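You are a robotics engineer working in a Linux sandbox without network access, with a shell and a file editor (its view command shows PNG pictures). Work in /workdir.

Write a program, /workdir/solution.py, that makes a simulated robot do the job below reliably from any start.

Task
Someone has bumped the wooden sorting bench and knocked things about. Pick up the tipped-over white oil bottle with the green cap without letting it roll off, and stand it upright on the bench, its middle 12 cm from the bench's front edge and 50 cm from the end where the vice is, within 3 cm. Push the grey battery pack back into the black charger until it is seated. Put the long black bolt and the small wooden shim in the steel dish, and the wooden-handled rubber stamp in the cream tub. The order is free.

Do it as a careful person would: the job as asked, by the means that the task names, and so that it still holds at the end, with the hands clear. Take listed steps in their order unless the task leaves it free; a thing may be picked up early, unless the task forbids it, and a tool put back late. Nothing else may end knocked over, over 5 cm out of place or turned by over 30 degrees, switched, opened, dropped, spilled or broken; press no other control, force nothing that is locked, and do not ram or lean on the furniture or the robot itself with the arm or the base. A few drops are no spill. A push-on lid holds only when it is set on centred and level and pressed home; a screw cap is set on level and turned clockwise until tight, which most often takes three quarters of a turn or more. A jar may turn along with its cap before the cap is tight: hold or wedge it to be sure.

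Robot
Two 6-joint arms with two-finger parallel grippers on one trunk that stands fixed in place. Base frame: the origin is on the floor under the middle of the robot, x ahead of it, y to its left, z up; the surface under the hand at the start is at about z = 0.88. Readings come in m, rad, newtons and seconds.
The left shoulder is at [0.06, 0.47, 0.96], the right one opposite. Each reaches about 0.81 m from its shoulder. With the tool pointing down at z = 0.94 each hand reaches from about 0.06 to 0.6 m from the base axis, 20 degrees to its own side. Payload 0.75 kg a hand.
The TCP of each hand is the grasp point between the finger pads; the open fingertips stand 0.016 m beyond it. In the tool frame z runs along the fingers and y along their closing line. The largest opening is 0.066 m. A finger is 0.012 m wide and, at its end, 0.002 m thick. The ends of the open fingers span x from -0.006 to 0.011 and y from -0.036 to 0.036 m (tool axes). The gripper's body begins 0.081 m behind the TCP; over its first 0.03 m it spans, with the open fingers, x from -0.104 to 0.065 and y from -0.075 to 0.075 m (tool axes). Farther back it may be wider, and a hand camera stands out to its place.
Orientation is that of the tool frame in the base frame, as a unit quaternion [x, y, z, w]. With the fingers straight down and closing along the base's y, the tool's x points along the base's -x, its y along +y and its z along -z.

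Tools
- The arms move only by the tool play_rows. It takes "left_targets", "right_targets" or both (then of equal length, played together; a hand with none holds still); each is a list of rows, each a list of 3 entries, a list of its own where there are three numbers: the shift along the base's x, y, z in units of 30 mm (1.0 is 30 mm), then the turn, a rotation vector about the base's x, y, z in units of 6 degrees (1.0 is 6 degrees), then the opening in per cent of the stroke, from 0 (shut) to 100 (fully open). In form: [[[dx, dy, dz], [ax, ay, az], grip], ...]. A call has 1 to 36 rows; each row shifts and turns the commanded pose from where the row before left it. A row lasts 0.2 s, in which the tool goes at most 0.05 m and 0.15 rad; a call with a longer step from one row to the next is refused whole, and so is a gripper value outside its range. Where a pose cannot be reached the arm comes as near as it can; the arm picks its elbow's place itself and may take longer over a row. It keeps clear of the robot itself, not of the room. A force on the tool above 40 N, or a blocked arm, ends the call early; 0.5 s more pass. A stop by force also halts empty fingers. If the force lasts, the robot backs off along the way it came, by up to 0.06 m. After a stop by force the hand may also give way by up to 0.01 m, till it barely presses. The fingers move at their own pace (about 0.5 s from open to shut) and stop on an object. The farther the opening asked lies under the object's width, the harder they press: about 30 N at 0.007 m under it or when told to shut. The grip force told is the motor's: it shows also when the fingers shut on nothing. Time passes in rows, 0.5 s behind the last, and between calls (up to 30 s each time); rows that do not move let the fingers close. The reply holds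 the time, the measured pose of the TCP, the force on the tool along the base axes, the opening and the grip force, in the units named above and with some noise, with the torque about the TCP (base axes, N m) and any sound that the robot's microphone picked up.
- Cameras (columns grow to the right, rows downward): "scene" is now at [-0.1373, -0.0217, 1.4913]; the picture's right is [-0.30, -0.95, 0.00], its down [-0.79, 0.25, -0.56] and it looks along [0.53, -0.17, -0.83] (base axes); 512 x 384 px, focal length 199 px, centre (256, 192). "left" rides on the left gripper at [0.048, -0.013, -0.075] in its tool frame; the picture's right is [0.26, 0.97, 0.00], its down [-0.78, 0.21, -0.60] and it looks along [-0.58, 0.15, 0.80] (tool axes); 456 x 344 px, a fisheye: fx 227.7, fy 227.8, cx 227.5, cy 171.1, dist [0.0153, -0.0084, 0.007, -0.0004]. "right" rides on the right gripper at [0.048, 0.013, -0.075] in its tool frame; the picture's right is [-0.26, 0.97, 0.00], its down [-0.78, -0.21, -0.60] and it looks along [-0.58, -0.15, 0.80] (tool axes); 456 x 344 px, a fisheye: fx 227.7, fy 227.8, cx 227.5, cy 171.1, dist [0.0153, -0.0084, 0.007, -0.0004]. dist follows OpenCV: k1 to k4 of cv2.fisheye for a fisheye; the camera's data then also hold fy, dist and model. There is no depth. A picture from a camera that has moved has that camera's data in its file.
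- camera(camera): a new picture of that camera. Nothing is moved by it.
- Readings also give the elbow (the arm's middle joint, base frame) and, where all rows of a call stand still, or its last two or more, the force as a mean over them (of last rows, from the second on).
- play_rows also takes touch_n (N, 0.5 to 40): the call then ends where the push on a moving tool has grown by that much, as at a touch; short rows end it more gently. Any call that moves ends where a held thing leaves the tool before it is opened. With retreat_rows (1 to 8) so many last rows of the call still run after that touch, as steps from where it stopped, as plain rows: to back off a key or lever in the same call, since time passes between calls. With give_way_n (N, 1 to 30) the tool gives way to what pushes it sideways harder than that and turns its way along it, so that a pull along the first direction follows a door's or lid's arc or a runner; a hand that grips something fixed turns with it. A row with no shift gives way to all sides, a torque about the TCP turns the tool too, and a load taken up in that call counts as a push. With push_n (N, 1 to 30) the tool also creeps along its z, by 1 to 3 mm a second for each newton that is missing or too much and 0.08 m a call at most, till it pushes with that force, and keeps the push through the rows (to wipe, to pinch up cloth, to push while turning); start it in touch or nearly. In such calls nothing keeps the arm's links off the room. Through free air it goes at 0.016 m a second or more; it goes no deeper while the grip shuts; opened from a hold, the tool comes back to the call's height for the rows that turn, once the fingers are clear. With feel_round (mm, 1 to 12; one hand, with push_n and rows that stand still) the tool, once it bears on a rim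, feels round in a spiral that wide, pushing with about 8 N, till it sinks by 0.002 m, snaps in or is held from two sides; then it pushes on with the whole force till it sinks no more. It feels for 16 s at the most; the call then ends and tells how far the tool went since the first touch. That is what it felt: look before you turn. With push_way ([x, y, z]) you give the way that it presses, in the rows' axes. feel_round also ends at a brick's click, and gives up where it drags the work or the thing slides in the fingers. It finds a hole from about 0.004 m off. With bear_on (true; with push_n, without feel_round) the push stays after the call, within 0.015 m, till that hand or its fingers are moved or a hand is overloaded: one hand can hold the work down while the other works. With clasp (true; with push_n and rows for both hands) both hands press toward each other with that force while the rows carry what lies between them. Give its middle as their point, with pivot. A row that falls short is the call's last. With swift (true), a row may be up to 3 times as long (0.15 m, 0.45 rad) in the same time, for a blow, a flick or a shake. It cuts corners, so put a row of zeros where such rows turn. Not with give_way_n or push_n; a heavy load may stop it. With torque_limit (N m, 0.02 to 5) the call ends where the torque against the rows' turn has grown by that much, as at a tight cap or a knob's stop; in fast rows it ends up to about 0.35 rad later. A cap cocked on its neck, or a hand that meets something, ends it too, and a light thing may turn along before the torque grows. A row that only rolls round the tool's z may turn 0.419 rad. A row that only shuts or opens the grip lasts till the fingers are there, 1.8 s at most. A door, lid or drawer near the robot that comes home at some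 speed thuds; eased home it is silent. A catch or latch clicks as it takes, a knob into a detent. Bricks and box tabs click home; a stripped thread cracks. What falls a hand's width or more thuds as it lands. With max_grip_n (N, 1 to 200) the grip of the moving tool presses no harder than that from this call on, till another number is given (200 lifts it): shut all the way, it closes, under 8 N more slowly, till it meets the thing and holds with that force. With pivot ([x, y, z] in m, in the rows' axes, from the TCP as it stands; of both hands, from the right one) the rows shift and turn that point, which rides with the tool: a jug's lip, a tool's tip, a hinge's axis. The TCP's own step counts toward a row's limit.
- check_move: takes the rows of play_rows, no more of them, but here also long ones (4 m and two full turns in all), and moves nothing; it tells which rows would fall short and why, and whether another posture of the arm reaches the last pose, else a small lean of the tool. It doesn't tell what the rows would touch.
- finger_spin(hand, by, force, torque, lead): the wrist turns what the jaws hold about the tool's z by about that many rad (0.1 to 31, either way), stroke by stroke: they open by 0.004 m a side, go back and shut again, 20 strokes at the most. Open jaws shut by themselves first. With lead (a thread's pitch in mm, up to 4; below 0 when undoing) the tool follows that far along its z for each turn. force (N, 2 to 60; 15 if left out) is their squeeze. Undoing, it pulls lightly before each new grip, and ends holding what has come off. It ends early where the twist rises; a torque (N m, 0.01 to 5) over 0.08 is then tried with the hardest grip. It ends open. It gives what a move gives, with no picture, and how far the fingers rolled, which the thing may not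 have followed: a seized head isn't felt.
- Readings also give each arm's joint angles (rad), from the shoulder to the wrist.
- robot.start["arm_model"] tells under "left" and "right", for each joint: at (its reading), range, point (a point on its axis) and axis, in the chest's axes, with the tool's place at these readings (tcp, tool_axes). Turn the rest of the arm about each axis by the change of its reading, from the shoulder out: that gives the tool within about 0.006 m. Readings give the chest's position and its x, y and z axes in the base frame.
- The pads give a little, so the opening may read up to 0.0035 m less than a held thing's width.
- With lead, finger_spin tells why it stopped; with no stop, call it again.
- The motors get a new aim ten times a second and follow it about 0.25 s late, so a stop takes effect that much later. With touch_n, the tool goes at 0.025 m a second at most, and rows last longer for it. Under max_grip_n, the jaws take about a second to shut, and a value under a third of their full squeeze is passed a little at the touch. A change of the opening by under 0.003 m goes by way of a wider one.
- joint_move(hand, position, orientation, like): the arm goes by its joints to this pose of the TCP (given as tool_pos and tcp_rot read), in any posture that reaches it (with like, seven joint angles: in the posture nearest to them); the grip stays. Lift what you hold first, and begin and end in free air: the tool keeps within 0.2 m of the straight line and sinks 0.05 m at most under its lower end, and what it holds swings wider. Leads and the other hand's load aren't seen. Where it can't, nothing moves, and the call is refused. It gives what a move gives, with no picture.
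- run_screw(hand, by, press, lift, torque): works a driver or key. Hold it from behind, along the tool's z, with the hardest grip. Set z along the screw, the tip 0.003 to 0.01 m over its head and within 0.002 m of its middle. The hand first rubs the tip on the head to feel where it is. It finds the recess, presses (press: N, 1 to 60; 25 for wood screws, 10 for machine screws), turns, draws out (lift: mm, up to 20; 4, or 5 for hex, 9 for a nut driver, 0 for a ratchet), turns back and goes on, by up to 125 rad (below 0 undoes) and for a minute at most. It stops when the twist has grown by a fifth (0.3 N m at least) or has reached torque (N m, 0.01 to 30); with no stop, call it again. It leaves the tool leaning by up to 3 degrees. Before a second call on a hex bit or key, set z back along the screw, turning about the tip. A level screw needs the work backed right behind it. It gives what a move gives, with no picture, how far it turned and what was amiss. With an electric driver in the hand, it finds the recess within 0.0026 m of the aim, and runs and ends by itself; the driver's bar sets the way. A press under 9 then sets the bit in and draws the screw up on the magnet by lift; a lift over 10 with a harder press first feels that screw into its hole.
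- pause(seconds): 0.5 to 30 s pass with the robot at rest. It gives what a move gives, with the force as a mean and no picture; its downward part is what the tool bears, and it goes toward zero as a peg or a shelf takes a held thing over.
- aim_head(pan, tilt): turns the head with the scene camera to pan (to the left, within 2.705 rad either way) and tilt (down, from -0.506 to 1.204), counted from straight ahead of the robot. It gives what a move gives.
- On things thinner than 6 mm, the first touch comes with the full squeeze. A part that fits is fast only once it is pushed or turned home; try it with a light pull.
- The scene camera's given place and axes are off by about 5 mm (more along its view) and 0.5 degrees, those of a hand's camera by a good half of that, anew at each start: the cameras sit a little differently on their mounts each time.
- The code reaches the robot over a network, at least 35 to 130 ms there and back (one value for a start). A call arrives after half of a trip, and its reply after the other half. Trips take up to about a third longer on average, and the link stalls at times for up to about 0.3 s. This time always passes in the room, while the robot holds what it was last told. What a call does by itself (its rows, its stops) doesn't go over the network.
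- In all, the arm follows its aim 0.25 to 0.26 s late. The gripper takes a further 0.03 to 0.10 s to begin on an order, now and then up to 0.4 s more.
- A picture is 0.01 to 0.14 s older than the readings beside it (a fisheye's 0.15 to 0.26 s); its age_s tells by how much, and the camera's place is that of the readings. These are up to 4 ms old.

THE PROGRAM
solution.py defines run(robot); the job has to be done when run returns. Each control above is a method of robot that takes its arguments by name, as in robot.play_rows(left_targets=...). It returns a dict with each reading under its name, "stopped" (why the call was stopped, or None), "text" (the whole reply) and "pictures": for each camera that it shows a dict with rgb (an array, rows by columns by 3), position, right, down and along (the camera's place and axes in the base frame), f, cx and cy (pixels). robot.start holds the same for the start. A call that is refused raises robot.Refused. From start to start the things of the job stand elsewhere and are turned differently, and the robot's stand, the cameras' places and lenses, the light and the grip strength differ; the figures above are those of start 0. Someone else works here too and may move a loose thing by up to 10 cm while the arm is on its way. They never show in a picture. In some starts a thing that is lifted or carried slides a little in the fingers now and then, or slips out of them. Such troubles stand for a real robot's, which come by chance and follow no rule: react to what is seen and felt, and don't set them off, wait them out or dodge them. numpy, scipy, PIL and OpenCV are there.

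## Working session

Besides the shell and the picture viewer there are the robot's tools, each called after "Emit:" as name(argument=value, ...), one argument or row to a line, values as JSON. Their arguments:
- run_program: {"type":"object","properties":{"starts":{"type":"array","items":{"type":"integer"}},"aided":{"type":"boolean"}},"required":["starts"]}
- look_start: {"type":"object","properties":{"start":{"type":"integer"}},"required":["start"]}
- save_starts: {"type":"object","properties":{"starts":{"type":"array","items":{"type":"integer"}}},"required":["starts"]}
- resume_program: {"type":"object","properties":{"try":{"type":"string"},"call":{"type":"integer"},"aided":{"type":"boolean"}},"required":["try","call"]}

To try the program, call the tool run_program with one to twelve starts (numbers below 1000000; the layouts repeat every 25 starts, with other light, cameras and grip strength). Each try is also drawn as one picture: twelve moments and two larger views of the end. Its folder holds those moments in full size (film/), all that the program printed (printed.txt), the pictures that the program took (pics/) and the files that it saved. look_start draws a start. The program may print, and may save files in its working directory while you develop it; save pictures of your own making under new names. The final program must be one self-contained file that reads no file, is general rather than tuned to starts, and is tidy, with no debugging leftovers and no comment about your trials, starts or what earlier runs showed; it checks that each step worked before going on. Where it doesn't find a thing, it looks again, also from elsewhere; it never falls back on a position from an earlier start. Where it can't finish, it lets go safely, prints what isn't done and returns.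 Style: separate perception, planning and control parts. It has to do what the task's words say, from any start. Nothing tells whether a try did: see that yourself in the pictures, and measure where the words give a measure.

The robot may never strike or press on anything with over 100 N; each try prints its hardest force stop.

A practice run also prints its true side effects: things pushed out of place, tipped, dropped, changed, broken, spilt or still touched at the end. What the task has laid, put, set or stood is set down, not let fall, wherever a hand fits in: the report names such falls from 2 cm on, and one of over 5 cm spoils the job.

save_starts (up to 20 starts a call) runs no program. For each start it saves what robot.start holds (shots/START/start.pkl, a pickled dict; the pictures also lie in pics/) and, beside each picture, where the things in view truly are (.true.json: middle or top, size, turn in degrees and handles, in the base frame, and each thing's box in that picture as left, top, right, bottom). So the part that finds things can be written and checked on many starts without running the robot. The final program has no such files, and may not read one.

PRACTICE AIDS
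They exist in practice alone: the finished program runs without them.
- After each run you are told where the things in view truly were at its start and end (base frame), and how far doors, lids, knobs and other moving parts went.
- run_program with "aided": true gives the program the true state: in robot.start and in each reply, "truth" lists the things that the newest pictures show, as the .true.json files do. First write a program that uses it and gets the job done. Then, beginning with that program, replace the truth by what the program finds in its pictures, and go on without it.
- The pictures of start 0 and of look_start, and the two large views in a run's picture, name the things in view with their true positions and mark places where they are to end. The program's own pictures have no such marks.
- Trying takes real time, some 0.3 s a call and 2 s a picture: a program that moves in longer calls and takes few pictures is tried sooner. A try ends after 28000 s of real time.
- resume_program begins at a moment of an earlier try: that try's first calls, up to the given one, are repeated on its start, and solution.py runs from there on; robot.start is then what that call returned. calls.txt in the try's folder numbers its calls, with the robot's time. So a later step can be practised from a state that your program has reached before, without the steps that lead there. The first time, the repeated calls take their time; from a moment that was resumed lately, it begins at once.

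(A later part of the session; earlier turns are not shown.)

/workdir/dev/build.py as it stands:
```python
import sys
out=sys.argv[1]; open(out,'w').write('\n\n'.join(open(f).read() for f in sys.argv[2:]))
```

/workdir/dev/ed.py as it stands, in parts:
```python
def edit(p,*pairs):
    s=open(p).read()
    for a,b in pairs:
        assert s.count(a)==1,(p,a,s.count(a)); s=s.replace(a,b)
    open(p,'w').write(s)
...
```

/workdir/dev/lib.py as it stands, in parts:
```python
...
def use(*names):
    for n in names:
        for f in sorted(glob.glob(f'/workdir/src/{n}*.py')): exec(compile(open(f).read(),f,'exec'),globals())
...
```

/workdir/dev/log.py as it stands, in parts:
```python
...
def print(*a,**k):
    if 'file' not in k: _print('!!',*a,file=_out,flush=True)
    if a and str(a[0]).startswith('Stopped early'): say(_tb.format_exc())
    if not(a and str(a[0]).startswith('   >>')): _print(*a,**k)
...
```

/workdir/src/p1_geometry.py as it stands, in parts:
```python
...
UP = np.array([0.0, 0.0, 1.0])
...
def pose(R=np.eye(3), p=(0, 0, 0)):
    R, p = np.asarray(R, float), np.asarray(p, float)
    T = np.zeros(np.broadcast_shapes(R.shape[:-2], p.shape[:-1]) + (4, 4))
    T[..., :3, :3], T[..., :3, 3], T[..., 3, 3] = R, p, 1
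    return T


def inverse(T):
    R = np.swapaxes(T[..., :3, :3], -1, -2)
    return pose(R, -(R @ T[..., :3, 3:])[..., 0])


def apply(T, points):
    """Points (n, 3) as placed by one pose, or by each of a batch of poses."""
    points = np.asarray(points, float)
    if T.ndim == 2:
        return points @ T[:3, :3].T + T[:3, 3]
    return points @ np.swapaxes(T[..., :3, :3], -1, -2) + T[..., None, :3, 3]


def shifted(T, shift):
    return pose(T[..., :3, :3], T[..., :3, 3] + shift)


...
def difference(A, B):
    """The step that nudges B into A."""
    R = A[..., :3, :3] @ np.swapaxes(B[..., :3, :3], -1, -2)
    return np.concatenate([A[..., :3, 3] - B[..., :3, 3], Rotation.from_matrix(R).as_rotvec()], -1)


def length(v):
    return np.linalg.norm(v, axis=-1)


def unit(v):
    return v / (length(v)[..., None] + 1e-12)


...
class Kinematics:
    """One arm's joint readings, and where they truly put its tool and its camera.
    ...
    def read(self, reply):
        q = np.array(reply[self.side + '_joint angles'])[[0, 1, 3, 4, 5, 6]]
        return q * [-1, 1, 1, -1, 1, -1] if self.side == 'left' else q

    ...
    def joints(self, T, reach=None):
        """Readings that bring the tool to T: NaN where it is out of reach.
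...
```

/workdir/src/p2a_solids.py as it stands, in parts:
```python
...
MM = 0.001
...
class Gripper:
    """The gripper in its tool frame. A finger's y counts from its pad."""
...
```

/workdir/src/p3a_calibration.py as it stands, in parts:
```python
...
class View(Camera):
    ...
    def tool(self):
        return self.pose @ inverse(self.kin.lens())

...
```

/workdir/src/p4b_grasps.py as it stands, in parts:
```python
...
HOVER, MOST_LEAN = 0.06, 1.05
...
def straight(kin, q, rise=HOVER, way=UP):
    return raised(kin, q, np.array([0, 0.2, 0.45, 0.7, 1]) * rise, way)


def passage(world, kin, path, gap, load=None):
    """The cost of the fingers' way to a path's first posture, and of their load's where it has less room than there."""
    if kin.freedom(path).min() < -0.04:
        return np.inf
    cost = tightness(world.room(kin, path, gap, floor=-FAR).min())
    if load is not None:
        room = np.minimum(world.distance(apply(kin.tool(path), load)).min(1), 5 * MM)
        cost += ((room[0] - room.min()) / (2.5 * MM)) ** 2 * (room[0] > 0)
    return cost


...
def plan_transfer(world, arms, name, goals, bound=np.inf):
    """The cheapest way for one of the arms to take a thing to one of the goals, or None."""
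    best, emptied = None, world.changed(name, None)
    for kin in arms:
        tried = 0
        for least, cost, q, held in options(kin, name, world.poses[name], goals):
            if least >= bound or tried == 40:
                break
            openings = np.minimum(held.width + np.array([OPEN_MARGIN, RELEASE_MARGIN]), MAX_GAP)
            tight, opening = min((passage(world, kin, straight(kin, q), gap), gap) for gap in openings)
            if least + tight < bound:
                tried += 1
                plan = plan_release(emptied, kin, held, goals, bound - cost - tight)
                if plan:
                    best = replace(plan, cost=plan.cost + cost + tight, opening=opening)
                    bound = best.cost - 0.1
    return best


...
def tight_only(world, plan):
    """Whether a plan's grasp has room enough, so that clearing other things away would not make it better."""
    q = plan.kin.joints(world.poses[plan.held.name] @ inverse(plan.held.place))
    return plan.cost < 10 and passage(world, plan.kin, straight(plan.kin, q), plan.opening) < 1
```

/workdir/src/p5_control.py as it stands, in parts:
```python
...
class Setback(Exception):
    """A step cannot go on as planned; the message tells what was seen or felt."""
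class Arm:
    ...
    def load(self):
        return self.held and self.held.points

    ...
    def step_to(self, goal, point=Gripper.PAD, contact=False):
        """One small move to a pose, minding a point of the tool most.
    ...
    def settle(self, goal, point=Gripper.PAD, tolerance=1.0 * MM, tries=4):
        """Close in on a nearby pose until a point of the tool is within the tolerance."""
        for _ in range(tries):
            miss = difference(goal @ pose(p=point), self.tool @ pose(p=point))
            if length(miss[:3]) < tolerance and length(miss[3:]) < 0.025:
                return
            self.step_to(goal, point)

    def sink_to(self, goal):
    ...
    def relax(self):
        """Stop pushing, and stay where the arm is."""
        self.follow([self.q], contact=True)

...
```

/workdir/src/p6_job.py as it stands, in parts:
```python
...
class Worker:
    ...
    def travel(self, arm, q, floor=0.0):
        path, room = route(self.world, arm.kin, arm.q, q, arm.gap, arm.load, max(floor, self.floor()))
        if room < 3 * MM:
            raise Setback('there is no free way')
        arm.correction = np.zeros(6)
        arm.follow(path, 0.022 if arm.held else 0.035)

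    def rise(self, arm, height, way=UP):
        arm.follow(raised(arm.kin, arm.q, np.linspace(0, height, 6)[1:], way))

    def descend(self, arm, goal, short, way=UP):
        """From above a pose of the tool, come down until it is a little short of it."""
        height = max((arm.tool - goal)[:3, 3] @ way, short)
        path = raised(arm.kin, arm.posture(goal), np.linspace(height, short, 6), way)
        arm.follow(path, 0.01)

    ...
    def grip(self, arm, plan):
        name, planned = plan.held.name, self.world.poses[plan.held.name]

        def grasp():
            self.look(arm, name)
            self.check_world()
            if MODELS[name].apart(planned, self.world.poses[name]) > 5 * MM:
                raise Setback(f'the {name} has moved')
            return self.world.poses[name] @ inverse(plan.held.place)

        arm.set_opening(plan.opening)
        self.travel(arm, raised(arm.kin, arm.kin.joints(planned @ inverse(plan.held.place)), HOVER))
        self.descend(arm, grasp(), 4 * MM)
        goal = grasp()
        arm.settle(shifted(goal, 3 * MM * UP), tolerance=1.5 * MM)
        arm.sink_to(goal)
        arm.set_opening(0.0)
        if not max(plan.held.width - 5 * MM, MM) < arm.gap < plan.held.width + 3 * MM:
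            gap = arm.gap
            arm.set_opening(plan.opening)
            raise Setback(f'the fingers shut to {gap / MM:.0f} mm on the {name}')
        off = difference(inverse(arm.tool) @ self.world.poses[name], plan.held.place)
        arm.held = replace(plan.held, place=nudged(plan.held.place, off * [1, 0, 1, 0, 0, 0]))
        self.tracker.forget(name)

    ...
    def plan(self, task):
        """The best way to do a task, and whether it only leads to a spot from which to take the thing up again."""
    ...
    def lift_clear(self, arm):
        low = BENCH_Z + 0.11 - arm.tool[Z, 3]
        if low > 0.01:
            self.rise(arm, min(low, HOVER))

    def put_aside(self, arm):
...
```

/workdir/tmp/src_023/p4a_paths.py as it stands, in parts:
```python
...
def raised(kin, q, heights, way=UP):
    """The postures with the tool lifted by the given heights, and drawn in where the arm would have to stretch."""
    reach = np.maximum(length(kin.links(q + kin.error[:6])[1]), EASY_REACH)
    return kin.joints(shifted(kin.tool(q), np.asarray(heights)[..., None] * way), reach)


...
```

View /workdir/tmp/s.png

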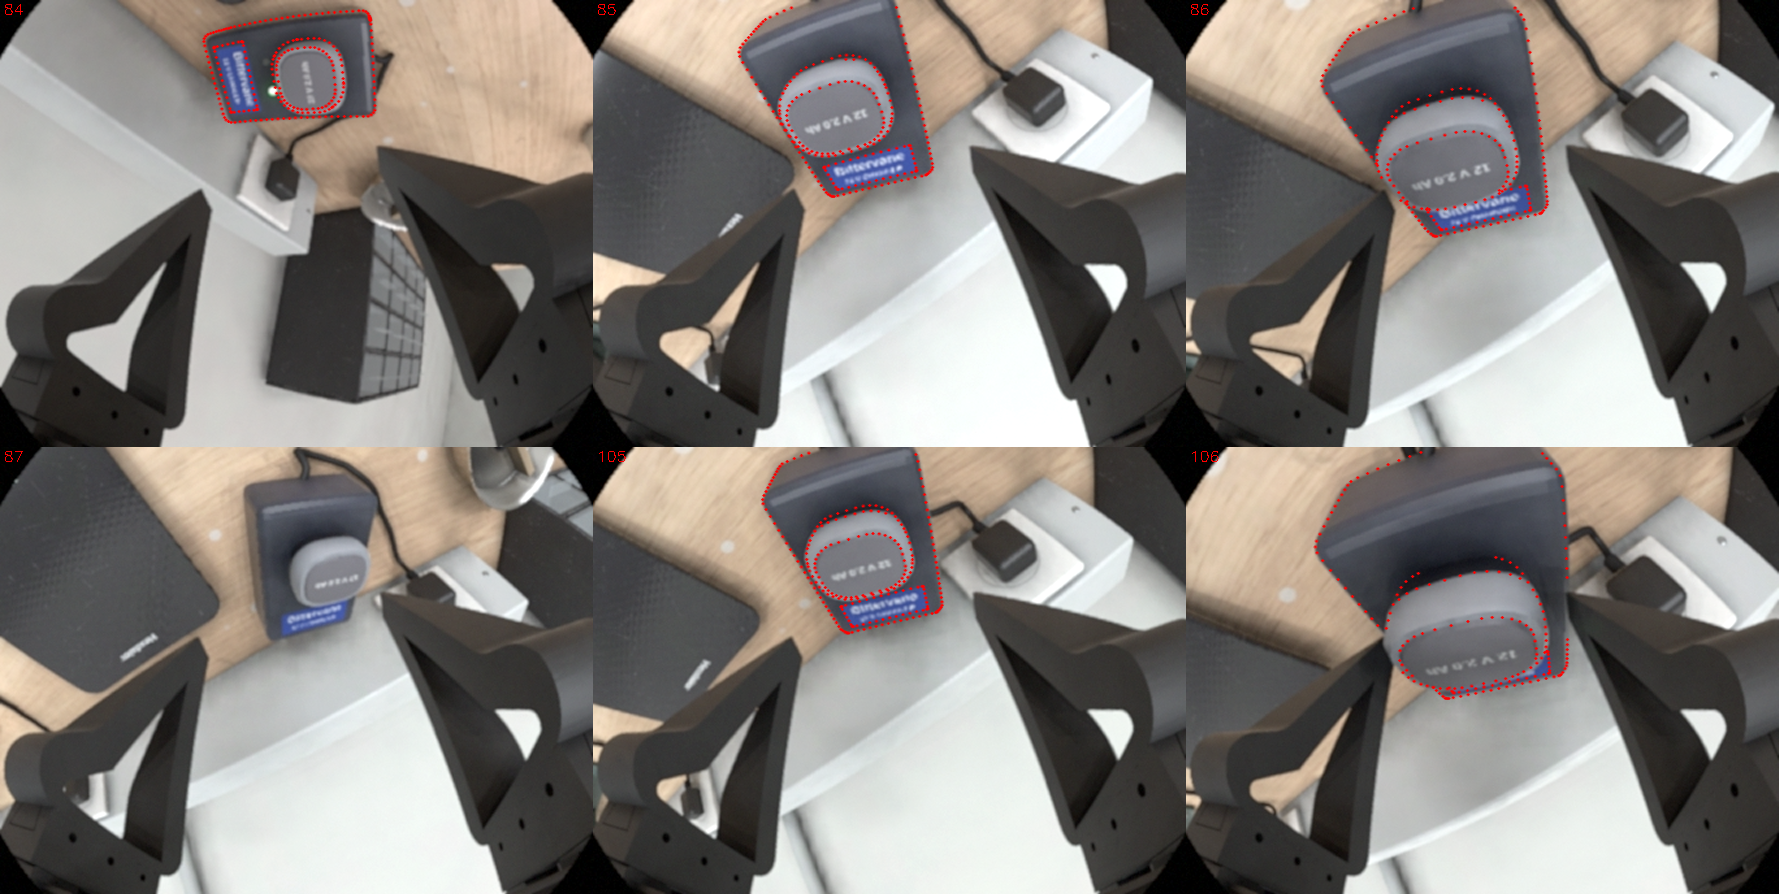

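```bash
cd /workdir; cat > dev/t_settle.py <<'EOF'
exec(open('/workdir/dev/lib.py').read()); use('p0','p1','p2a')
A=[]
for run in sorted(sum([glob.glob(f'runs/{r}*/log.pkl') for r in sys.argv[1:]],[])):
    D=pickle.load(open(run,'rb')); K={h:Kinematics(h,D['start']) for h in ('right','left')}
    for l in D['log']:
        if l['kind']=='follow' and l['k']=={'contact':False}:
            k=K[l['side']]; p=lambda q:apply(k.tool(q),Gripper.PAD); a,b=length(p(l['q0'])-p(l['path'][-1]))*1e3,length(p(l['q'])-p(l['path'][-1]))*1e3; A.append((a,b))
            if b>5.5: print(run[5:17],l['call'],l['held'],'before %.1f after %.1f'%(a,b),'dz %.1f'%((p(l['q'])-p(l['path'][-1]))[2]*1e3),'q2 %.2f'%l['q'][2],l['reply'][l['side']+'_wrist_force'])
A=np.array(A); print(len(A),np.percentile(A,[50,90,99],axis=0))
EOF
python3 dev/t_settle.py 024 023 022 021
```

```text
021_start104 112 shim before 4.1 after 5.6 dz 5.5 q2 0.85 [-4.9, -5.6, -0.3]
021_start54/ 68 bolt before 6.9 after 7.9 dz 7.9 q2 0.94 [-19.1, -14.2, -3.5]
021_start54/ 69 bolt before 7.9 after 7.8 dz 7.7 q2 0.91 [-0.7, -1.5, 3.3]
021_start54/ 70 bolt before 7.8 after 6.8 dz 6.6 q2 0.93 [-0.9, -0.9, 6.2]
021_start54/ 71 bolt before 6.8 after 6.8 dz 6.8 q2 0.91 [1.9, -0.6, 5.6]
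021_start54/ 101 shim before 7.2 after 6.7 dz 5.9 q2 0.93 [-8.0, -6.1, 0.2]
021_start54/ 102 shim before 6.7 after 6.2 dz 5.8 q2 0.95 [11.5, 3.5, 6.8]
021_start79/ 67 bolt before 5.4 after 5.8 dz 5.7 q2 0.90 [3.0, 2.2, 1.4]
021_start79/ 68 bolt before 5.8 after 6.0 dz 5.9 q2 0.91 [-9.8, -7.3, -1.8]
021_start79/ 69 bolt before 6.0 after 6.0 dz 5.8 q2 0.94 [14.5, 9.1, 7.9]
021_start85/ 285 battery before 2.5 after 5.5 dz -5.1 q2 0.94 [-15.2, -8.1, -9.1]
022_start129 67 bolt before 6.9 after 6.5 dz 6.3 q2 0.97 [16.3, 12.0, 11.0]
022_start129 68 bolt before 6.5 after 6.3 dz 6.2 q2 0.99 [-1.7, -3.1, 4.3]
022_start129 69 bolt before 6.3 after 6.3 dz 6.3 q2 0.97 [-0.6, -1.6, 5.0]
022_start129 70 bolt before 6.3 after 5.8 dz 5.8 q2 0.99 [9.6, 6.5, 12.4]
022_start135 340 battery before 1.6 after 5.9 dz 5.8 q2 0.70 [15.4, 6.4, 5.5]
022_start135 444 battery before 2.3 after 6.6 dz 6.5 q2 0.98 [13.2, 5.8, 3.0]
022_start154 66 bolt before 7.4 after 7.5 dz 7.3 q2 1.06 [13.8, 8.5, 6.3]
022_start154 67 bolt before 7.5 after 7.1 dz 6.7 q2 1.07 [12.7, 9.3, 7.8]
022_start154 68 bolt before 7.1 after 7.0 dz 7.0 q2 1.05 [-9.2, -5.2, -1.0]
022_start160 239 battery before 7.0 after 5.7 dz -5.6 q2 0.90 [8.4, 3.9, -2.3]
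022_start160 267 battery before 4.5 after 7.7 dz 7.6 q2 0.86 [8.2, 4.6, 0.9]
022_start160 305 battery before 3.2 after 8.0 dz -7.3 q2 1.30 [2.0, 1.0, -3.0]
022_start54/ 68 bolt before 7.4 after 6.7 dz 6.6 q2 1.05 [-9.1, -5.4, 0.7]
022_start54/ 69 bolt before 6.7 after 6.8 dz 6.5 q2 1.03 [13.0, 8.5, 8.8]
022_start54/ 70 bolt before 6.8 after 7.0 dz 6.8 q2 1.05 [-12.8, -7.1, 0.3]
022_start54/ 71 bolt before 7.0 after 6.2 dz 5.9 q2 1.03 [5.8, 3.4, 7.0]
023_start200 102 shim before 12.6 after 8.6 dz 8.3 q2 0.83 [8.7, 6.0, 6.4]
023_start200 103 shim before 8.6 after 9.2 dz 9.0 q2 0.85 [0.7, -0.7, 3.5]
023_start200 104 shim before 9.2 after 9.3 dz 9.2 q2 0.81 [7.0, 5.1, 7.3]
023_start200 105 shim before 9.4 after 8.8 dz 8.7 q2 0.85 [-5.7, -6.6, 4.4]
023_start201 124 shim before 14.7 after 5.9 dz 5.2 q2 0.80 [23.4, 15.0, 8.9]
023_start203 97 shim before 3.6 after 6.5 dz 6.4 q2 0.82 [-6.4, 2.4, -0.4]
023_start203 229 battery before 3.3 after 7.2 dz 6.9 q2 0.74 [11.3, 5.5, 0.7]
023_start205 185 battery before 5.0 after 5.6 dz 4.2 q2 0.80 [15.6, 6.9, 4.8]
023_start207 66 bolt before 6.6 after 6.5 dz 6.4 q2 0.87 [-17.6, -13.7, -1.3]
023_start207 67 bolt before 6.5 after 6.1 dz 6.0 q2 0.89 [-1.8, -2.0, 3.5]
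023_start207 68 bolt before 6.1 after 7.1 dz 7.0 q2 0.86 [13.0, 11.2, 10.5]
023_start207 69 bolt before 7.1 after 6.1 dz 5.9 q2 0.89 [-9.1, -5.8, 3.7]
023_start208 66 bolt before 8.2 after 8.6 dz 8.4 q2 0.82 [-11.7, -10.6, -2.5]
023_start208 67 bolt before 8.6 after 8.0 dz 7.8 q2 0.84 [4.8, 4.4, 5.5]
023_start208 68 bolt before 8.1 after 8.5 dz 8.3 q2 0.82 [18.9, 17.3, 10.8]
023_start208 69 bolt before 8.4 after 7.0 dz 6.9 q2 0.85 [-13.2, -11.1, 4.2]
023_start208 100 shim before 9.1 after 7.9 dz 7.5 q2 1.15 [3.7, 2.5, 1.3]
023_start208 101 shim before 7.9 after 7.1 dz 7.1 q2 1.14 [7.7, 7.9, 5.2]
023_start208 102 shim before 7.1 after 8.2 dz 8.1 q2 1.13 [15.1, 12.4, 9.5]
023_start208 103 shim before 8.2 after 7.2 dz 7.1 q2 1.15 [6.6, 5.5, 8.1]
023_start210 265 battery before 2.7 after 6.7 dz 6.6 q2 0.81 [7.8, 0.7, 2.4]
023_start210 266 battery before 6.7 after 6.2 dz -6.0 q2 0.84 [-16.9, -3.2, -9.2]
024_start212 61 None before 2.0 after 5.6 dz 5.2 q2 0.94 [5.5, 9.9, 4.4]
024_start213 165 battery before 3.1 after 6.3 dz -6.0 q2 1.06 [-4.6, -4.0, -7.3]
024_start213 166 battery before 6.3 after 7.2 dz 6.6 q2 1.03 [17.4, 8.0, 4.6]
024_start229 238 bottle before 29.8 after 23.4 dz -22.1 q2 1.38 [0.7, 0.7, 4.9]
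024_start235 245 None before 18.6 after 18.7 dz 18.3 q2 0.94 [4.7, 2.1, 17.0]
024_start235 246 None before 18.8 after 17.1 dz 16.9 q2 0.99 [-12.7, -1.5, 19.6]
024_start235 247 None before 17.0 after 18.6 dz 18.4 q2 0.95 [11.2, 3.8, 29.2]
024_start235 248 None before 18.6 after 17.6 dz 17.4 q2 0.95 [-1.0, 0.2, 2.6]
648 [[ 2.32  1.61]
 [ 5.98  5.31]
 [13.76  8.99]]
```

```bash
cd /workdir; python3 - <<'EOF'
exec(open('dev/ed.py').read())
edit('src/p5_control.py',('''        for _ in range(tries):
            miss = difference(goal @ pose(p=point), self.tool @ pose(p=point))
            if length(miss[:3]) < tolerance and length(miss[3:]) < 0.025:
                return
            self.step_to(goal, point)
''','''        former = np.inf
        for _ in range(tries):
            miss = difference(goal @ pose(p=point), self.tool @ pose(p=point))
            if length(miss[:3]) < tolerance and length(miss[3:]) < 0.025:
                return
            if length(miss[:3]) > max(0.011, 0.7 * former):
                self.relax()
                raise Setback('something holds the hand up')
            former = length(miss[:3])
            self.step_to(goal, point)
'''))
edit('src/p4b_grasps.py',('''def passage(''','''def way_out(tool):
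    """The way from which the fingers come to a grasp: from above, but square to the line that they close along."""
    return unit(UP - tool[:3, Y] * tool[Z, Y])


def passage('''),
('''            tight, opening = min((passage(world, kin, straight(kin, q), gap), gap) for gap in openings)
''','''            path = straight(kin, q, way=way_out(kin.tool(q)))
            tight, opening = min((passage(world, kin, path, gap), gap) for gap in openings)
'''),
('''    q = plan.kin.joints(world.poses[plan.held.name] @ inverse(plan.held.place))
    return plan.cost < 10 and passage(world, plan.kin, straight(plan.kin, q), plan.opening) < 1''',
'''    tool = world.poses[plan.held.name] @ inverse(plan.held.place)
    path = straight(plan.kin, plan.kin.joints(tool), way=way_out(tool))
    return plan.cost < 10 and passage(world, plan.kin, path, plan.opening) < 1'''))
edit('src/p6_job.py',('''        self.travel(arm, raised(arm.kin, arm.kin.joints(planned @ inverse(plan.held.place)), HOVER))
        self.descend(arm, grasp(), 4 * MM)
        goal = grasp()
        arm.settle(shifted(goal, 3 * MM * UP), tolerance=1.5 * MM)
''','''        goal = planned @ inverse(plan.held.place)
        way = way_out(goal)
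        self.travel(arm, raised(arm.kin, arm.kin.joints(goal), HOVER, way))
        self.descend(arm, grasp(), 4 * MM, way)
        goal = grasp()
        arm.settle(shifted(goal, 3 * MM * way), tolerance=1.5 * MM)
'''),
('''            self.rise(arm, min(low, HOVER))
''','''            self.rise(arm, min(low, HOVER), UP if arm.held else way_out(arm.tool))
'''))
EOF
python3 dev/t_right.py 024_start235 024_start229 023_start210 022_start129 022_start160
```

```text
024_start235 0.9319511624881993
    charger 1040 right cost 5.1 tilt 55 67 q2 1.22 0.79 tiltgoal 42 low 1 room 9 18 t 0.1 off [   3.      3.95  -14.04 -795.27  336.16  228.19] q3 -1.01 -1.18 path room 18 q4 0.89
    loaded charger 2267 right cost 5.6 tilt 26 58 q2 0.90 1.39 tiltgoal 56 low 2 room 6 20 t 0.2 off [  20.32   33.48   -5.92 -532.8   298.71   -7.6 ] q3 0.18 1.18 path room 11 q4 0.61
024_start229 0.9306251434145761
    charger 542 right cost 4.4 tilt 45 65 q2 1.36 0.98 tiltgoal 36 low 1 room 9 14 t 0.1 off [ -12.79   14.65  -17.16 -888.93  347.35  197.62] q3 -0.74 -1.15 path room 14 q4 0.79
    loaded charger 1060 right cost 6.2 tilt 24 56 q2 0.94 1.50 tiltgoal 56 low 1 room 6 22 t 0.3 off [  -3.31   38.36   -7.24 -542.55  280.69   -1.83] q3 0.35 1.19 path room 14 q4 0.84
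023_start210 0.9992662464995039
    charger 1085 right cost 4.9 tilt 40 67 q2 0.97 0.86 tiltgoal 30 low 0 room 9 8 t 0.2 off [  -20.18    -0.09   -20.28 -1039.58   284.52   458.01] q3 -0.59 -1.19 path room 8 q4 1.06
    loaded charger 2415 right cost 8.0 tilt 35 60 q2 0.79 1.58 tiltgoal 50 low 2 room 5 21 t 0.4 off [  -3.69   41.14   -8.26 -665.26  268.45  242.12] q3 -0.36 1.38 path room 11 q4 0.34
022_start129 0.9299631249811068
    charger 548 right cost 4.4 tilt 45 65 q2 1.29 0.95 tiltgoal 36 low 1 room 9 15 t 0.1 off [ -21.76   14.86  -16.79 -887.79  362.59  212.66] q3 -0.72 -1.15 path room 15 q4 0.81
    loaded charger 1018 right cost 6.1 tilt 22 56 q2 0.85 1.43 tiltgoal 56 low 1 room 7 21 t 0.3 off [  -2.87   38.16   -6.27 -536.98  291.18   -5.33] q3 0.37 1.15 path room 14 q4 0.94
022_start160 0.9966383528012344
    charger 1070 right cost 4.9 tilt 40 67 q2 0.93 0.86 tiltgoal 30 low 0 room 9 7 t 0.2 off [  -20.18    -0.1    -19.59 -1021.82   273.26   463.48] q3 -0.59 -1.20 path room 7 q4 1.09
    loaded charger 2301 right cost 7.8 tilt 35 60 q2 0.89 1.58 tiltgoal 49 low 1 room 7 18 t 0.7 off [   0.77   40.97   -9.32 -665.42  268.38  247.05] q3 -0.39 1.40 path room 8 q4 0.27
```

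```bash
cd /workdir; ls; ls src dev; wc -l src/*; cat dev/mk.sh
```

```text
dev
pics
runs
shots
solution.py
src
start0
tmp
tools_view.py
dev:
an1.py
an2.py
an3.py
an4.py
an5.py
an6.py
an7.py
ba0.py
base.py
boot.py
build.py
carve.py
colours.py
core0.py
crops.py
data.py
ed.py
ex1.py
ex10.py
ex2.py
ex3.py
ex4.py
ex5.py
ex6.py
ex7.py
ex8.py
ex9.py
lib.py
log.py
meas.py
mk.sh
mon.sh
mont.py
opt.py
shapes.py
show.py
sum.py
t1.py
t_abs.py
t_bolt.py
t_cast.py
t_dish.py
t_floor.py
t_held.py
t_held2.py
t_held3.py
t_held4.py
t_lay.py
t_lean.py
t_mem.py
t_plan.py
t_probe.py
t_reach.py
t_right.py
t_search.py
t_seat.py
t_settle.py
t_shelf.py
t_sides.py
t_stops.py
t_stow.py
t_swing.py
t_true.py
t_watch.py
t_wood.py
tmp_models.py
tmp_plan.py
truthpose.py

src:
p0_head.py
p1_geometry.py
p2a_solids.py
p2b_things.py
p3a_calibration.py
p3b_fit.py
p3c_track.py
p4a_paths.py
p4b_grasps.py
p5_control.py
p6_job.py
    17 src/p0_head.py
   216 src/p1_geometry.py
   227 src/p2a_solids.py
   114 src/p2b_things.py
   340 src/p3a_calibration.py
   254 src/p3b_fit.py
   152 src/p3c_track.py
   103 src/p4a_paths.py
   330 src/p4b_grasps.py
   168 src/p5_control.py
   571 src/p6_job.py
  2492 total
#!/bin/sh
cd /workdir; python3 dev/build.py solution.py src/p* "$@" && python3 -c "import ast;ast.parse(open('solution.py').read())" && wc -l solution.py
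```

```bash
cd /workdir; cat src/p0_head.py src/p1_geometry.py src/p2a_solids.py
```

```text
"""Tidy the sorting bench: stand the oil bottle up, seat the battery, put three loose things away.

The file has five parts: geometry, models, perception, planning and control, and then the job.
Lengths are in metres and angles in radians unless a name says otherwise; poses are 4 x 4 matrices.
"""
import itertools
from collections import Counter
from copy import copy
from dataclasses import dataclass, replace

import cv2
import numpy as np
from scipy import fft
from scipy.spatial import ConvexHull
from scipy.spatial.transform import Rotation

cv2.setNumThreads(1)
# ======================================================================================
# Geometry
# ======================================================================================

X, Y, Z = 0, 1, 2
UP = np.array([0.0, 0.0, 1.0])


def turn(axis, angle):
    """Rotation matrices about a coordinate axis; the angle may be an array."""
    i, j = (axis + 1) % 3, (axis + 2) % 3
    R = np.zeros(np.shape(angle) + (3, 3))
    R[..., axis, axis] = 1
    R[..., i, i] = R[..., j, j] = np.cos(angle)
    R[..., j, i] = np.sin(angle)
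    R[..., i, j] = -np.sin(angle)
    return R


def pose(R=np.eye(3), p=(0, 0, 0)):
    R, p = np.asarray(R, float), np.asarray(p, float)
    T = np.zeros(np.broadcast_shapes(R.shape[:-2], p.shape[:-1]) + (4, 4))
    T[..., :3, :3], T[..., :3, 3], T[..., 3, 3] = R, p, 1
    return T


def inverse(T):
    R = np.swapaxes(T[..., :3, :3], -1, -2)
    return pose(R, -(R @ T[..., :3, 3:])[..., 0])


def apply(T, points):
    """Points (n, 3) as placed by one pose, or by each of a batch of poses."""
    points = np.asarray(points, float)
    if T.ndim == 2:
        return points @ T[:3, :3].T + T[:3, 3]
    return points @ np.swapaxes(T[..., :3, :3], -1, -2) + T[..., None, :3, 3]


def shifted(T, shift):
    return pose(T[..., :3, :3], T[..., :3, 3] + shift)


def nudged(T, step):
    """The pose shifted by step[:3] and turned about its own origin by the rotation vector step[3:]."""
    step = np.asarray(step, float)
    return pose(Rotation.from_rotvec(step[..., 3:]).as_matrix() @ T[..., :3, :3], T[..., :3, 3] + step[..., :3])


def difference(A, B):
    """The step that nudges B into A."""
    R = A[..., :3, :3] @ np.swapaxes(B[..., :3, :3], -1, -2)
    return np.concatenate([A[..., :3, 3] - B[..., :3, 3], Rotation.from_matrix(R).as_rotvec()], -1)


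def length(v):
    return np.linalg.norm(v, axis=-1)


def unit(v):
    return v / (length(v)[..., None] + 1e-12)


def attitude(heading, tilt, roll=0.0):
    """Tool axes for fingers that point down, leant outward by tilt and sideways by roll."""
    return turn(Z, heading) @ turn(Y, np.pi - np.asarray(tilt)) @ turn(X, roll)


def grid(*axes):
    """Every combination of the given values, as one flat array for each axis."""
    return [a.ravel() for a in np.meshgrid(*axes, indexing='ij')]


def disc(radius, spacing):
    """Level offsets on a grid, within a radius."""
    steps = np.arange(-(radius // spacing), radius // spacing + 1) * spacing
    offsets = np.c_[(*grid(steps, steps), np.zeros(len(steps) ** 2))]
    return offsets[length(offsets) <= radius + 1e-9]


def sample(image, pixels, blend=cv2.INTER_LINEAR):
    """Image values at the given pixels; zero outside the picture."""
    flat = np.asarray(pixels, np.float32).reshape(-1, 2)
    padded = np.pad(flat, ((0, -len(flat) % 1024 or 1024 * (len(flat) == 0)), (0, 0))).reshape(-1, 1024, 2)
    values = cv2.remap(image, padded, None, blend)
    return values.reshape((-1,) + image.shape[2:])[:len(flat)].reshape(pixels.shape[:-1] + image.shape[2:])


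class Kinematics:
    """One arm's joint readings, and where they truly put its tool and its camera.

    error holds what calibration finds: six joint offsets, then a nudge of the camera on its mount,
    then a nudge of the shoulder.
    """

    LOW = np.array([-3.05, -1.81, 0.20, -3.05, -1.83, -3.05])
    HIGH = np.array([3.05, 1.22, 3.10, 3.05, 2.19, 3.05])
    UPPER_ARM, FOREARM, HAND = np.array([0.06, 0, 0.3]), 0.3, 0.2
    ERROR_SPREAD = np.array([0.04, 0.02, 0.02, 0.06, 0.03, 0.06] + [0.003] * 3 + [0.005] * 3
                            + [0.003] * 3 + [0.005] * 3)

    def __init__(self, side, start):
        self.side = side
        self.sign = 1 if side == 'left' else -1
        self.shoulder = np.array([0.06, 0.47 * self.sign, 0.96])
        self.error = np.zeros(18)
        self.mount = inverse(self.nominal(self.read(start))) @ given_pose(start['pictures'][side])

    def read(self, reply):
        q = np.array(reply[self.side + '_joint angles'])[[0, 1, 3, 4, 5, 6]]
        return q * [-1, 1, 1, -1, 1, -1] if self.side == 'left' else q

    def links(self, q):
        """Elbow, wrist and tool pose, counted from the shoulder."""
        R = turn(Z, q[..., 0]) @ turn(Y, q[..., 1])
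        elbow = R @ self.UPPER_ARM
        R = R @ turn(Y, q[..., 2])
        wrist = elbow + self.FOREARM * R[..., Z]
        R = R @ turn(Z, q[..., 3]) @ turn(Y, q[..., 4]) @ turn(Z, q[..., 5])
        return elbow, wrist, pose(R, wrist + self.HAND * R[..., Z])

    def spine(self, q):
        """Centres and radii of spheres that hold the upper arm and the forearm."""
        q = q + self.error[:6]
        elbow, wrist, _ = self.links(q)
        knee = (turn(Z, q[..., 0]) @ turn(Y, q[..., 1]))[..., Z] * self.UPPER_ARM[Z]
        centres = np.concatenate([np.linspace(0.3 * knee, knee, 10, axis=-2), np.linspace(elbow, wrist, 13, axis=-2)], -2)
        return centres + self.shoulder, np.r_[[0.022] * 9, 0.03, [0.032] * 13]

    def base(self, error):
        return nudged(pose(p=self.shoulder), error[12:])

    def nominal(self, q):
        """The tool's pose as the robot itself reckons it."""
        return shifted(self.links(q)[2], self.shoulder)

    def tool(self, q, error=None):
        error = self.error if error is None else error
        return self.base(error) @ self.links(q + error[:6])[2]

    def lens(self, error=None):
        """The camera's pose in the tool frame."""
        return nudged(self.mount, (self.error if error is None else error)[6:12])

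    def camera(self, q, error=None):
        return self.tool(q, error) @ self.lens(error)

    def joints(self, T, reach=None):
        """Readings that bring the tool to T: NaN where it is out of reach.

        With reach, a wrist that would lie farther than that from the shoulder is drawn in instead.
        """
        T = inverse(self.base(self.error)) @ T
        R = T[..., :3, :3]
        wrist = T[..., :3, 3] - self.HAND * R[..., Z]
        out, up = np.hypot(wrist[..., X], wrist[..., Y]), wrist[..., Z]
        if reach is not None:
            out = np.minimum(out, np.sqrt(np.maximum(reach ** 2 - up ** 2, 0)))
        a, b, crank = length(self.UPPER_ARM), self.FOREARM, np.arctan2(*self.UPPER_ARM[[X, Z]])
        cosine = (out ** 2 + up ** 2 - a * a - b * b) / (2 * a * b)
        bend = np.arccos(np.clip(cosine, -1, 1))
        waist = np.arctan2(wrist[..., Y], wrist[..., X])
        shoulder = np.arctan2(out, up) - np.arctan2(b * np.sin(bend), a + b * np.cos(bend)) - crank
        M = np.swapaxes(turn(Z, waist) @ turn(Y, shoulder + bend + crank), -1, -2) @ R
        q = np.stack([waist, shoulder, bend + crank, np.arctan2(M[..., 1, 2], M[..., 0, 2]),
                      np.arccos(np.clip(M[..., 2, 2], -1, 1)), np.arctan2(M[..., 2, 1], -M[..., 2, 0])], -1)
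        return np.where((np.abs(cosine) <= 1)[..., None], q - self.error[:6], np.nan)

    def freedom(self, q):
        """How far a posture is from joint limits, a straight elbow and a straight wrist; below 0 it is unfit."""
        margins = np.concatenate([q - self.LOW - 0.08, self.HIGH - 0.08 - q, q[..., 2:3] - 0.42,
                                  q[..., 4:5] - 0.25, 2.55 - np.abs(q[..., 3:4])], -1)
        return np.nan_to_num(margins.min(-1), nan=-1.0)

    def ease(self, q):
        """As freedom, for postures in which the forearm need not be rolled far."""
        return np.minimum(self.freedom(q), np.nan_to_num(1.75 - np.abs(q[..., 3])))

    def bearing(self, point):
        return np.arctan2(point[..., Y] - self.shoulder[Y], point[..., X] - self.shoulder[X])


def given_pose(picture):
    """The camera pose that comes with a picture."""
    u, _, vt = np.linalg.svd(np.array([picture['right'], picture['down'], picture['along']], float).T)
    return pose(u @ vt, picture['position'])


class Camera:
    """A pinhole or fisheye lens at a pose."""

    def __init__(self, picture, place):
        self.pose = place
        self.focal = np.array([picture['f'], picture.get('fy', picture['f'])], float)
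        self.centre = np.array([picture['cx'], picture['cy']], float)
        self.fisheye = picture.get('dist')
        self.size = np.array(picture['rgb'].shape[1::-1])

    @property
    def position(self):
        return self.pose[:3, 3]

    def pixels(self, local):
        """Pixels of points given in the camera's own axes."""
        if self.fisheye is None:
            return local[..., :2] / np.maximum(local[..., 2:], 1e-6) * self.focal + self.centre
        off = np.hypot(local[..., 0], local[..., 1]) + 1e-12
        angle = np.arctan2(off, local[..., 2])
        stretch = 1 + angle ** 2 * np.polyval(self.fisheye[::-1], np.minimum(angle, 1.5) ** 2)
        return local[..., :2] * (angle * stretch / off)[..., None] * self.focal + self.centre

    def local(self, points):
        return (points - self.position) @ self.pose[:3, :3]

    def project(self, points):
        return self.pixels(self.local(points))
# ======================================================================================
# Models: the shapes of the things, of the bench's fittings and of the gripper
# ======================================================================================

MM = 0.001
FAR = 0.06
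MAX_GAP = 0.066
WOOD, WHITE, GREEN, ORANGE, OLIVE, BLACK, GREY, PLATE, CREAM, STEEL, SLATE, BLUE, OTHER = range(13)


class Solid:
    """A profile swept round a core rectangle: a box, a rounded block, a bowl or a body of revolution.

    The profile runs from the bottom outward and up, as (distance from the core, height, material of the
    surface from there on). The first and the last point are closed by flat faces. All sizes are in mm.
    Distances leave out a bowl's floor, so that they tell the room between its walls.
    """

    SPACING = 5 * MM

    def __init__(self, core, profile, at=(0, 0), underside=None):
        self.core, self.at = np.array(core) * MM, np.array([*at, 0]) * MM
        self.profile = np.array([p[:2] for p in profile]) * MM
        self.materials = [profile[0][2] if underside is None else underside] + [p[2] for p in profile]
        self.corner = np.array([-FAR, self.profile[:, 1].min() - FAR])
        outline = np.vstack([[-1, self.profile[0, 1]], self.profile, [-1, self.profile[-1, 1]]])
        if self.profile[-1, 1] < self.profile[:, 1].max():
            outline[[0, -1]] = self.profile[[0, -1]] - [0, 1]
        out, up = (np.arange(low, high + FAR, MM) for low, high in zip(self.corner, self.profile.max(0)))
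        cells = np.stack(np.meshgrid(out, up), -1)
        nearest, inside = np.full(cells.shape[:2], FAR), np.zeros(cells.shape[:2], bool)
        for a, b in zip(outline, outline[1:]):
            along = np.clip((cells - a) @ (b - a) / ((b - a) @ (b - a)), 0, 1)
            nearest = np.minimum(nearest, length(cells - a - along[..., None] * (b - a)))
            if a[1] != b[1]:
                crossing = a[0] + (cells[..., 1] - a[1]) * (b[0] - a[0]) / (b[1] - a[1])
                inside ^= ((a[1] > cells[..., 1]) != (b[1] > cells[..., 1])) & (cells[..., 0] < crossing)
        self.table = (np.where(inside, -nearest, nearest) - FAR).astype(np.float32)

    def distance(self, points):
        """Signed distance to the surface, up to FAR."""
        dx, dy = (np.abs(points[..., i] - self.at[i]) - self.core[i] for i in (X, Y))
        out = np.hypot(np.maximum(dx, 0), np.maximum(dy, 0)) + np.clip(np.maximum(dx, dy), -FAR + MM, 0)
        return sample(self.table, (np.stack([out, points[..., Z] - self.at[Z]], -1) - self.corner) / MM) + FAR

    def moved(self, shift):
        twin = copy(self)
        twin.at = self.at + shift
        return twin

    def _ring(self):
        """Points round the core and the outward direction at each."""
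        steps = int(np.clip(self.profile[:, 0].max() / 0.003 + 2, 2, 12))
        corners = self.core * [[1, 1], [-1, 1], [-1, -1], [1, -1], [1, 1]]
        ring = []
        for k, (here, ahead) in enumerate(zip(corners, corners[1:])):
            ring += [[*here, (k + i / steps) * np.pi / 2] for i in range(steps)]
            count = int(np.ceil(length(ahead - here) / self.SPACING))
            ring += [[*(here + (ahead - here) * i / count), (k + 1) * np.pi / 2] for i in range(count)]
        ring = np.array(ring)
        return ring[:, :2], np.c_[np.cos(ring[:, 2]), np.sin(ring[:, 2])]

    def mesh(self):
        """Vertices (levels, ring, 3), and the material of the band above each level."""
        knots = np.vstack([[0, self.profile[0, 1], 0], np.c_[self.profile, np.ones(len(self.profile))],
                           [0, self.profile[-1, 1], 0]])
        levels, materials = [], []
        for a, b, material in zip(knots, knots[1:], self.materials):
            count = int(np.ceil(length((b - a) * [1, 1, self.core.max()]) / self.SPACING))
            levels += list(np.linspace(a, b, count, endpoint=False))
            materials += [material] * count
        out, up, scale = np.array(levels + [knots[-1]]).T[:, :, None, None]
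        core, outward = self._ring()
        flat = scale * core + out * outward
        return np.concatenate([flat, np.broadcast_to(up, flat.shape[:2] + (1,))], -1) + self.at, np.array(materials)


def block(x, y, z):
    """A box between the given bounds, in mm."""
    return Solid([np.ptp(x) / 2 - 1, np.ptp(y) / 2 - 1], [(1, z[0], OTHER), (1, z[1], OTHER)], (np.mean(x), np.mean(y)))


def patch(half, at, height, around, material):
    """A flat rectangle of another material on a top face, in mm."""
    return Solid(np.subtract(half, 1), [(3.5, height - 0.6, around), (1, height, material)], at)


class Shape:
    """Solids that make up one body."""

    def __init__(self, *solids):
        self.solids = solids
        reach = [np.r_[s.core + s.profile[:, 0].max(), 0] for s in solids]
        low = np.min([s.at - r + UP * s.profile[:, 1].min() for s, r in zip(solids, reach)], 0)
        high = np.max([s.at + r + UP * s.profile[:, 1].max() for s, r in zip(solids, reach)], 0)
        self.middle, self.half = (low + high) / 2, (high - low) / 2

    def distance(self, points):
        return np.min([solid.distance(points) for solid in self.solids], 0)


class Model(Shape):
    """A thing of the job: a shape with the faces and edges by which it is recognised.

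    rests are the ways it can lie, as (axis, degrees) from upright; symmetry tells how many times it looks
    the same in a turn about its own z (0: always); marks are flat patches and recesses that only show;
    wobble is how far it may lean from a rest.
    """

    def __init__(self, *solids, marks=(), rests=((X, 0),), symmetry=1, wobble=0.015):
        super().__init__(*solids)
        self.marks, self.symmetry = marks, symmetry
        faces, edges = zip(*[self._features(*solid.mesh()) for solid in solids + tuple(marks)])
        faces, edges = np.vstack(faces), np.vstack(edges)
        faces = faces[(self.distance(faces[:, :3]) > -0.4 * MM) & (faces[:, 6] > 1e-8)]
        for mark in marks:
            faces = faces[(mark.distance(faces[:, :3]) > MM) | (faces[:, 7] == mark.materials[-1])]
        edges = edges[(self.distance(edges[:, :3]) > -0.4 * MM) & (length(edges[:, 3:6]) > 0.3 * MM)]
        self.face_points, self.face_normals, self.face_areas = faces[:, :3], faces[:, 3:6], faces[:, 6]
        self.face_materials = faces[:, 7].astype(int)
        self.edge_points, self.edge_ways = edges[:, :3], edges[:, 3:6]
        self.edge_normals, self.edge_inward = edges[:, 6:12].reshape(-1, 2, 3), edges[:, 12:18].reshape(-1, 2, 3)
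        self.edge_materials = edges[:, 18:].astype(int)
        ridge = (self.edge_normals.prod(1).sum(-1) < 0.6) & ((self.edge_inward[:, 0] * self.edge_normals[:, 1]).sum(-1) < 0)
        self.edge_marked = ridge | (edges[:, 18] != edges[:, 19])
        vertices = np.vstack([solid.mesh()[0].reshape(-1, 3) for solid in solids])
        hull = ConvexHull(vertices)
        self.hull, self.walls = vertices[hull.vertices], np.unique(hull.equations.round(4), axis=0)
        self.points = thinned(vertices, 4 * MM)
        self.rests = [self.resting(turn(axis, np.radians(angle))) for axis, angle in rests]
        self.tallest = max(apply(rest, self.hull)[:, Z].max() for rest in self.rests)
        self.hollow = self.distance(self.middle[None])[0] > 0.01
        self.slender = np.median(self.half) < 0.3 * self.half.max()
        self.unrest = np.diag(1 / np.array([0.02, 0.02, wobble * 0.05, wobble, wobble, 0.4]) ** 2)

    def apart(self, A, B):
        """How far the thing's points lie from each other in two poses, counting what looks the same as the same."""
        corners = self.middle + np.vstack([np.diag(self.half), -np.diag(self.half)])
        if not self.symmetry:
            corners = corners[[2, 5]]
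        twins = pose(turn(Z, np.linspace(0, 2 * np.pi, self.symmetry or 1, endpoint=False)))
        return length(apply(A @ twins, corners) - apply(B, corners)).max(-1).min()

    def resting(self, R):
        """The pose with these axes that stands on z = 0 with its middle over the origin."""
        return pose(R, [*-(R @ self.middle)[:2], -(self.hull @ R[Z]).min()])

    @staticmethod
    def _features(v, materials):
        ahead = np.roll(v, -1, 1)
        centres = (v[:-1] + v[1:] + ahead[:-1] + ahead[1:]) / 4
        areas = np.cross(ahead[1:] - v[:-1], v[1:] - ahead[:-1]) / 2
        kinds = np.broadcast_to(materials[:, None, None], centres.shape[:2] + (1,))
        face = np.concatenate([centres, unit(areas), length(areas)[..., None], kinds], -1)

        def edges(a, b, f, g):
            middle = (a + b) / 2
            return np.concatenate([middle, b - a, f[..., 3:6], g[..., 3:6], f[..., :3] - middle, g[..., :3] - middle,
                                   f[..., 7:], g[..., 7:]], -1).reshape(-1, 20)

        return face.reshape(-1, 8), np.vstack([edges(v[1:-1], ahead[1:-1], face[:-1], face[1:]),
                                               edges(v[:-1], v[1:], np.roll(face, 1, 1), face)])


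def thinned(points, spacing):
    """The outermost point in each cell of a grid."""
    points = points[np.argsort(-length(points - points.mean(0)))]
    return points[np.unique(np.round(points / spacing).astype(int), axis=0, return_index=True)[1]]


def box_points(a, b, spacing):
    """Points on the faces of the body between two rectangles, each (x from, x to, y from, y to, z) in mm."""
    a, b = np.array(a) * MM, np.array(b) * MM
    points = []
    for x0, x1, y0, y1, z in np.linspace(a, b, int(abs(b[4] - a[4]) / spacing) + 2):
        x, y = grid(np.linspace(x0, x1, int((x1 - x0) / spacing) + 2), np.linspace(y0, y1, int((y1 - y0) / spacing) + 2))
        on_face = np.isin(x, [x0, x1]) | np.isin(y, [y0, y1]) | (z in (a[4], b[4]))
        points.append(np.c_[x, y, np.full(len(x), z)][on_face])
    return np.vstack(points)


class Gripper:
    """The gripper in its tool frame. A finger's y counts from its pad."""

    FINGER = [(-1, 9, 0, 2.5, 16), (-8, 12.5, 0.5, 9, 0), (-21, 20, 4, 23, -30), (-29, 30, 6, 27, -48),
              (-23, 23, 6.5, 28, -60), (-23, 23, 6.5, 28, -73)]
    BODY = [((-24, 24, -76, 76, -73), (-24, 24, -76, 76, -98)), ((-42, 20, -22, 22, -87), (-42, 20, -22, 22, -133)),
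            ((-106, -90, -27, 27, -97), (-116, -42, -27, 27, -120)), ((-116, -42, -27, 27, -120), (-80, -42, -27, 27, -135)),
            ((-25, 25, -28, 28, -133), (-25, 25, -28, 28, -225))]
    CAMERA = ((24, 65, 0, 28, -71), (24, 65, 0, 28, -93))
    PAD = np.array([3, 0, 6]) * MM
    BETWEEN = np.c_[(*grid(np.arange(-6.0, 13, 3), [0], np.arange(-20, 17, 3)),)] * MM
    SIGHT = unit(PAD - np.array([48, 0, -75]) * MM)
    BODY_MARGIN = 5 * MM

    sections = [box_points(a, b, 5 * MM if a[4] > -20 else 9 * MM) for a, b in zip(FINGER, FINGER[1:])]
    body = np.vstack([box_points(a, b, 14 * MM) for a, b in BODY])

    @classmethod
    def fingers(cls, gap):
        """The convex sections of both fingers."""
        return [(section + [0, gap / 2, 0]) * [1, side, 1] for section in cls.sections for side in (1, -1)]

    @classmethod
    def lowest(cls, tools, gap):
        """The height of the fingers' lowest point in each of the given tool poses."""
        corners = np.array([(x, side * (y + gap / 2 / MM), z) for x0, x1, y0, y1, z in cls.FINGER
                            for x in (x0, x1) for y in (y0, y1) for side in (1, -1)]) * MM
        return (tools[..., Z, :3] @ corners.T).min(-1) + tools[..., Z, 3]

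    @classmethod
    def points(cls, kin, gap):
        """Points on the whole gripper, and the extra room that each should keep."""
        fingers = np.vstack(cls.fingers(gap))
        body = np.vstack([cls.body, box_points(*cls.CAMERA, 10 * MM) * [1, -kin.sign, 1]])
        return np.vstack([fingers, body]), np.r_[np.zeros(len(fingers)), np.full(len(body), cls.BODY_MARGIN)]


def clear_pixels(camera, lens, gap, load=None):
    """The pixels of a hand camera that show the room: inside the lens's circle, beside the fingers and their load."""
    mask = np.zeros(camera.size[::-1], np.uint8)
    cv2.circle(mask, tuple(camera.centre.astype(int)), 246, 1, -1)
    mask[[0, -1]] = mask[:, [0, -1]] = 0
    for section in Gripper.fingers(gap) + ([] if load is None else [load]):
        pixels = camera.pixels(apply(inverse(lens), section))
        cv2.fillConvexPoly(mask, cv2.convexHull(np.round(pixels).astype(np.int32)), 0)
    return cv2.erode(mask, np.ones((7, 7)))
```

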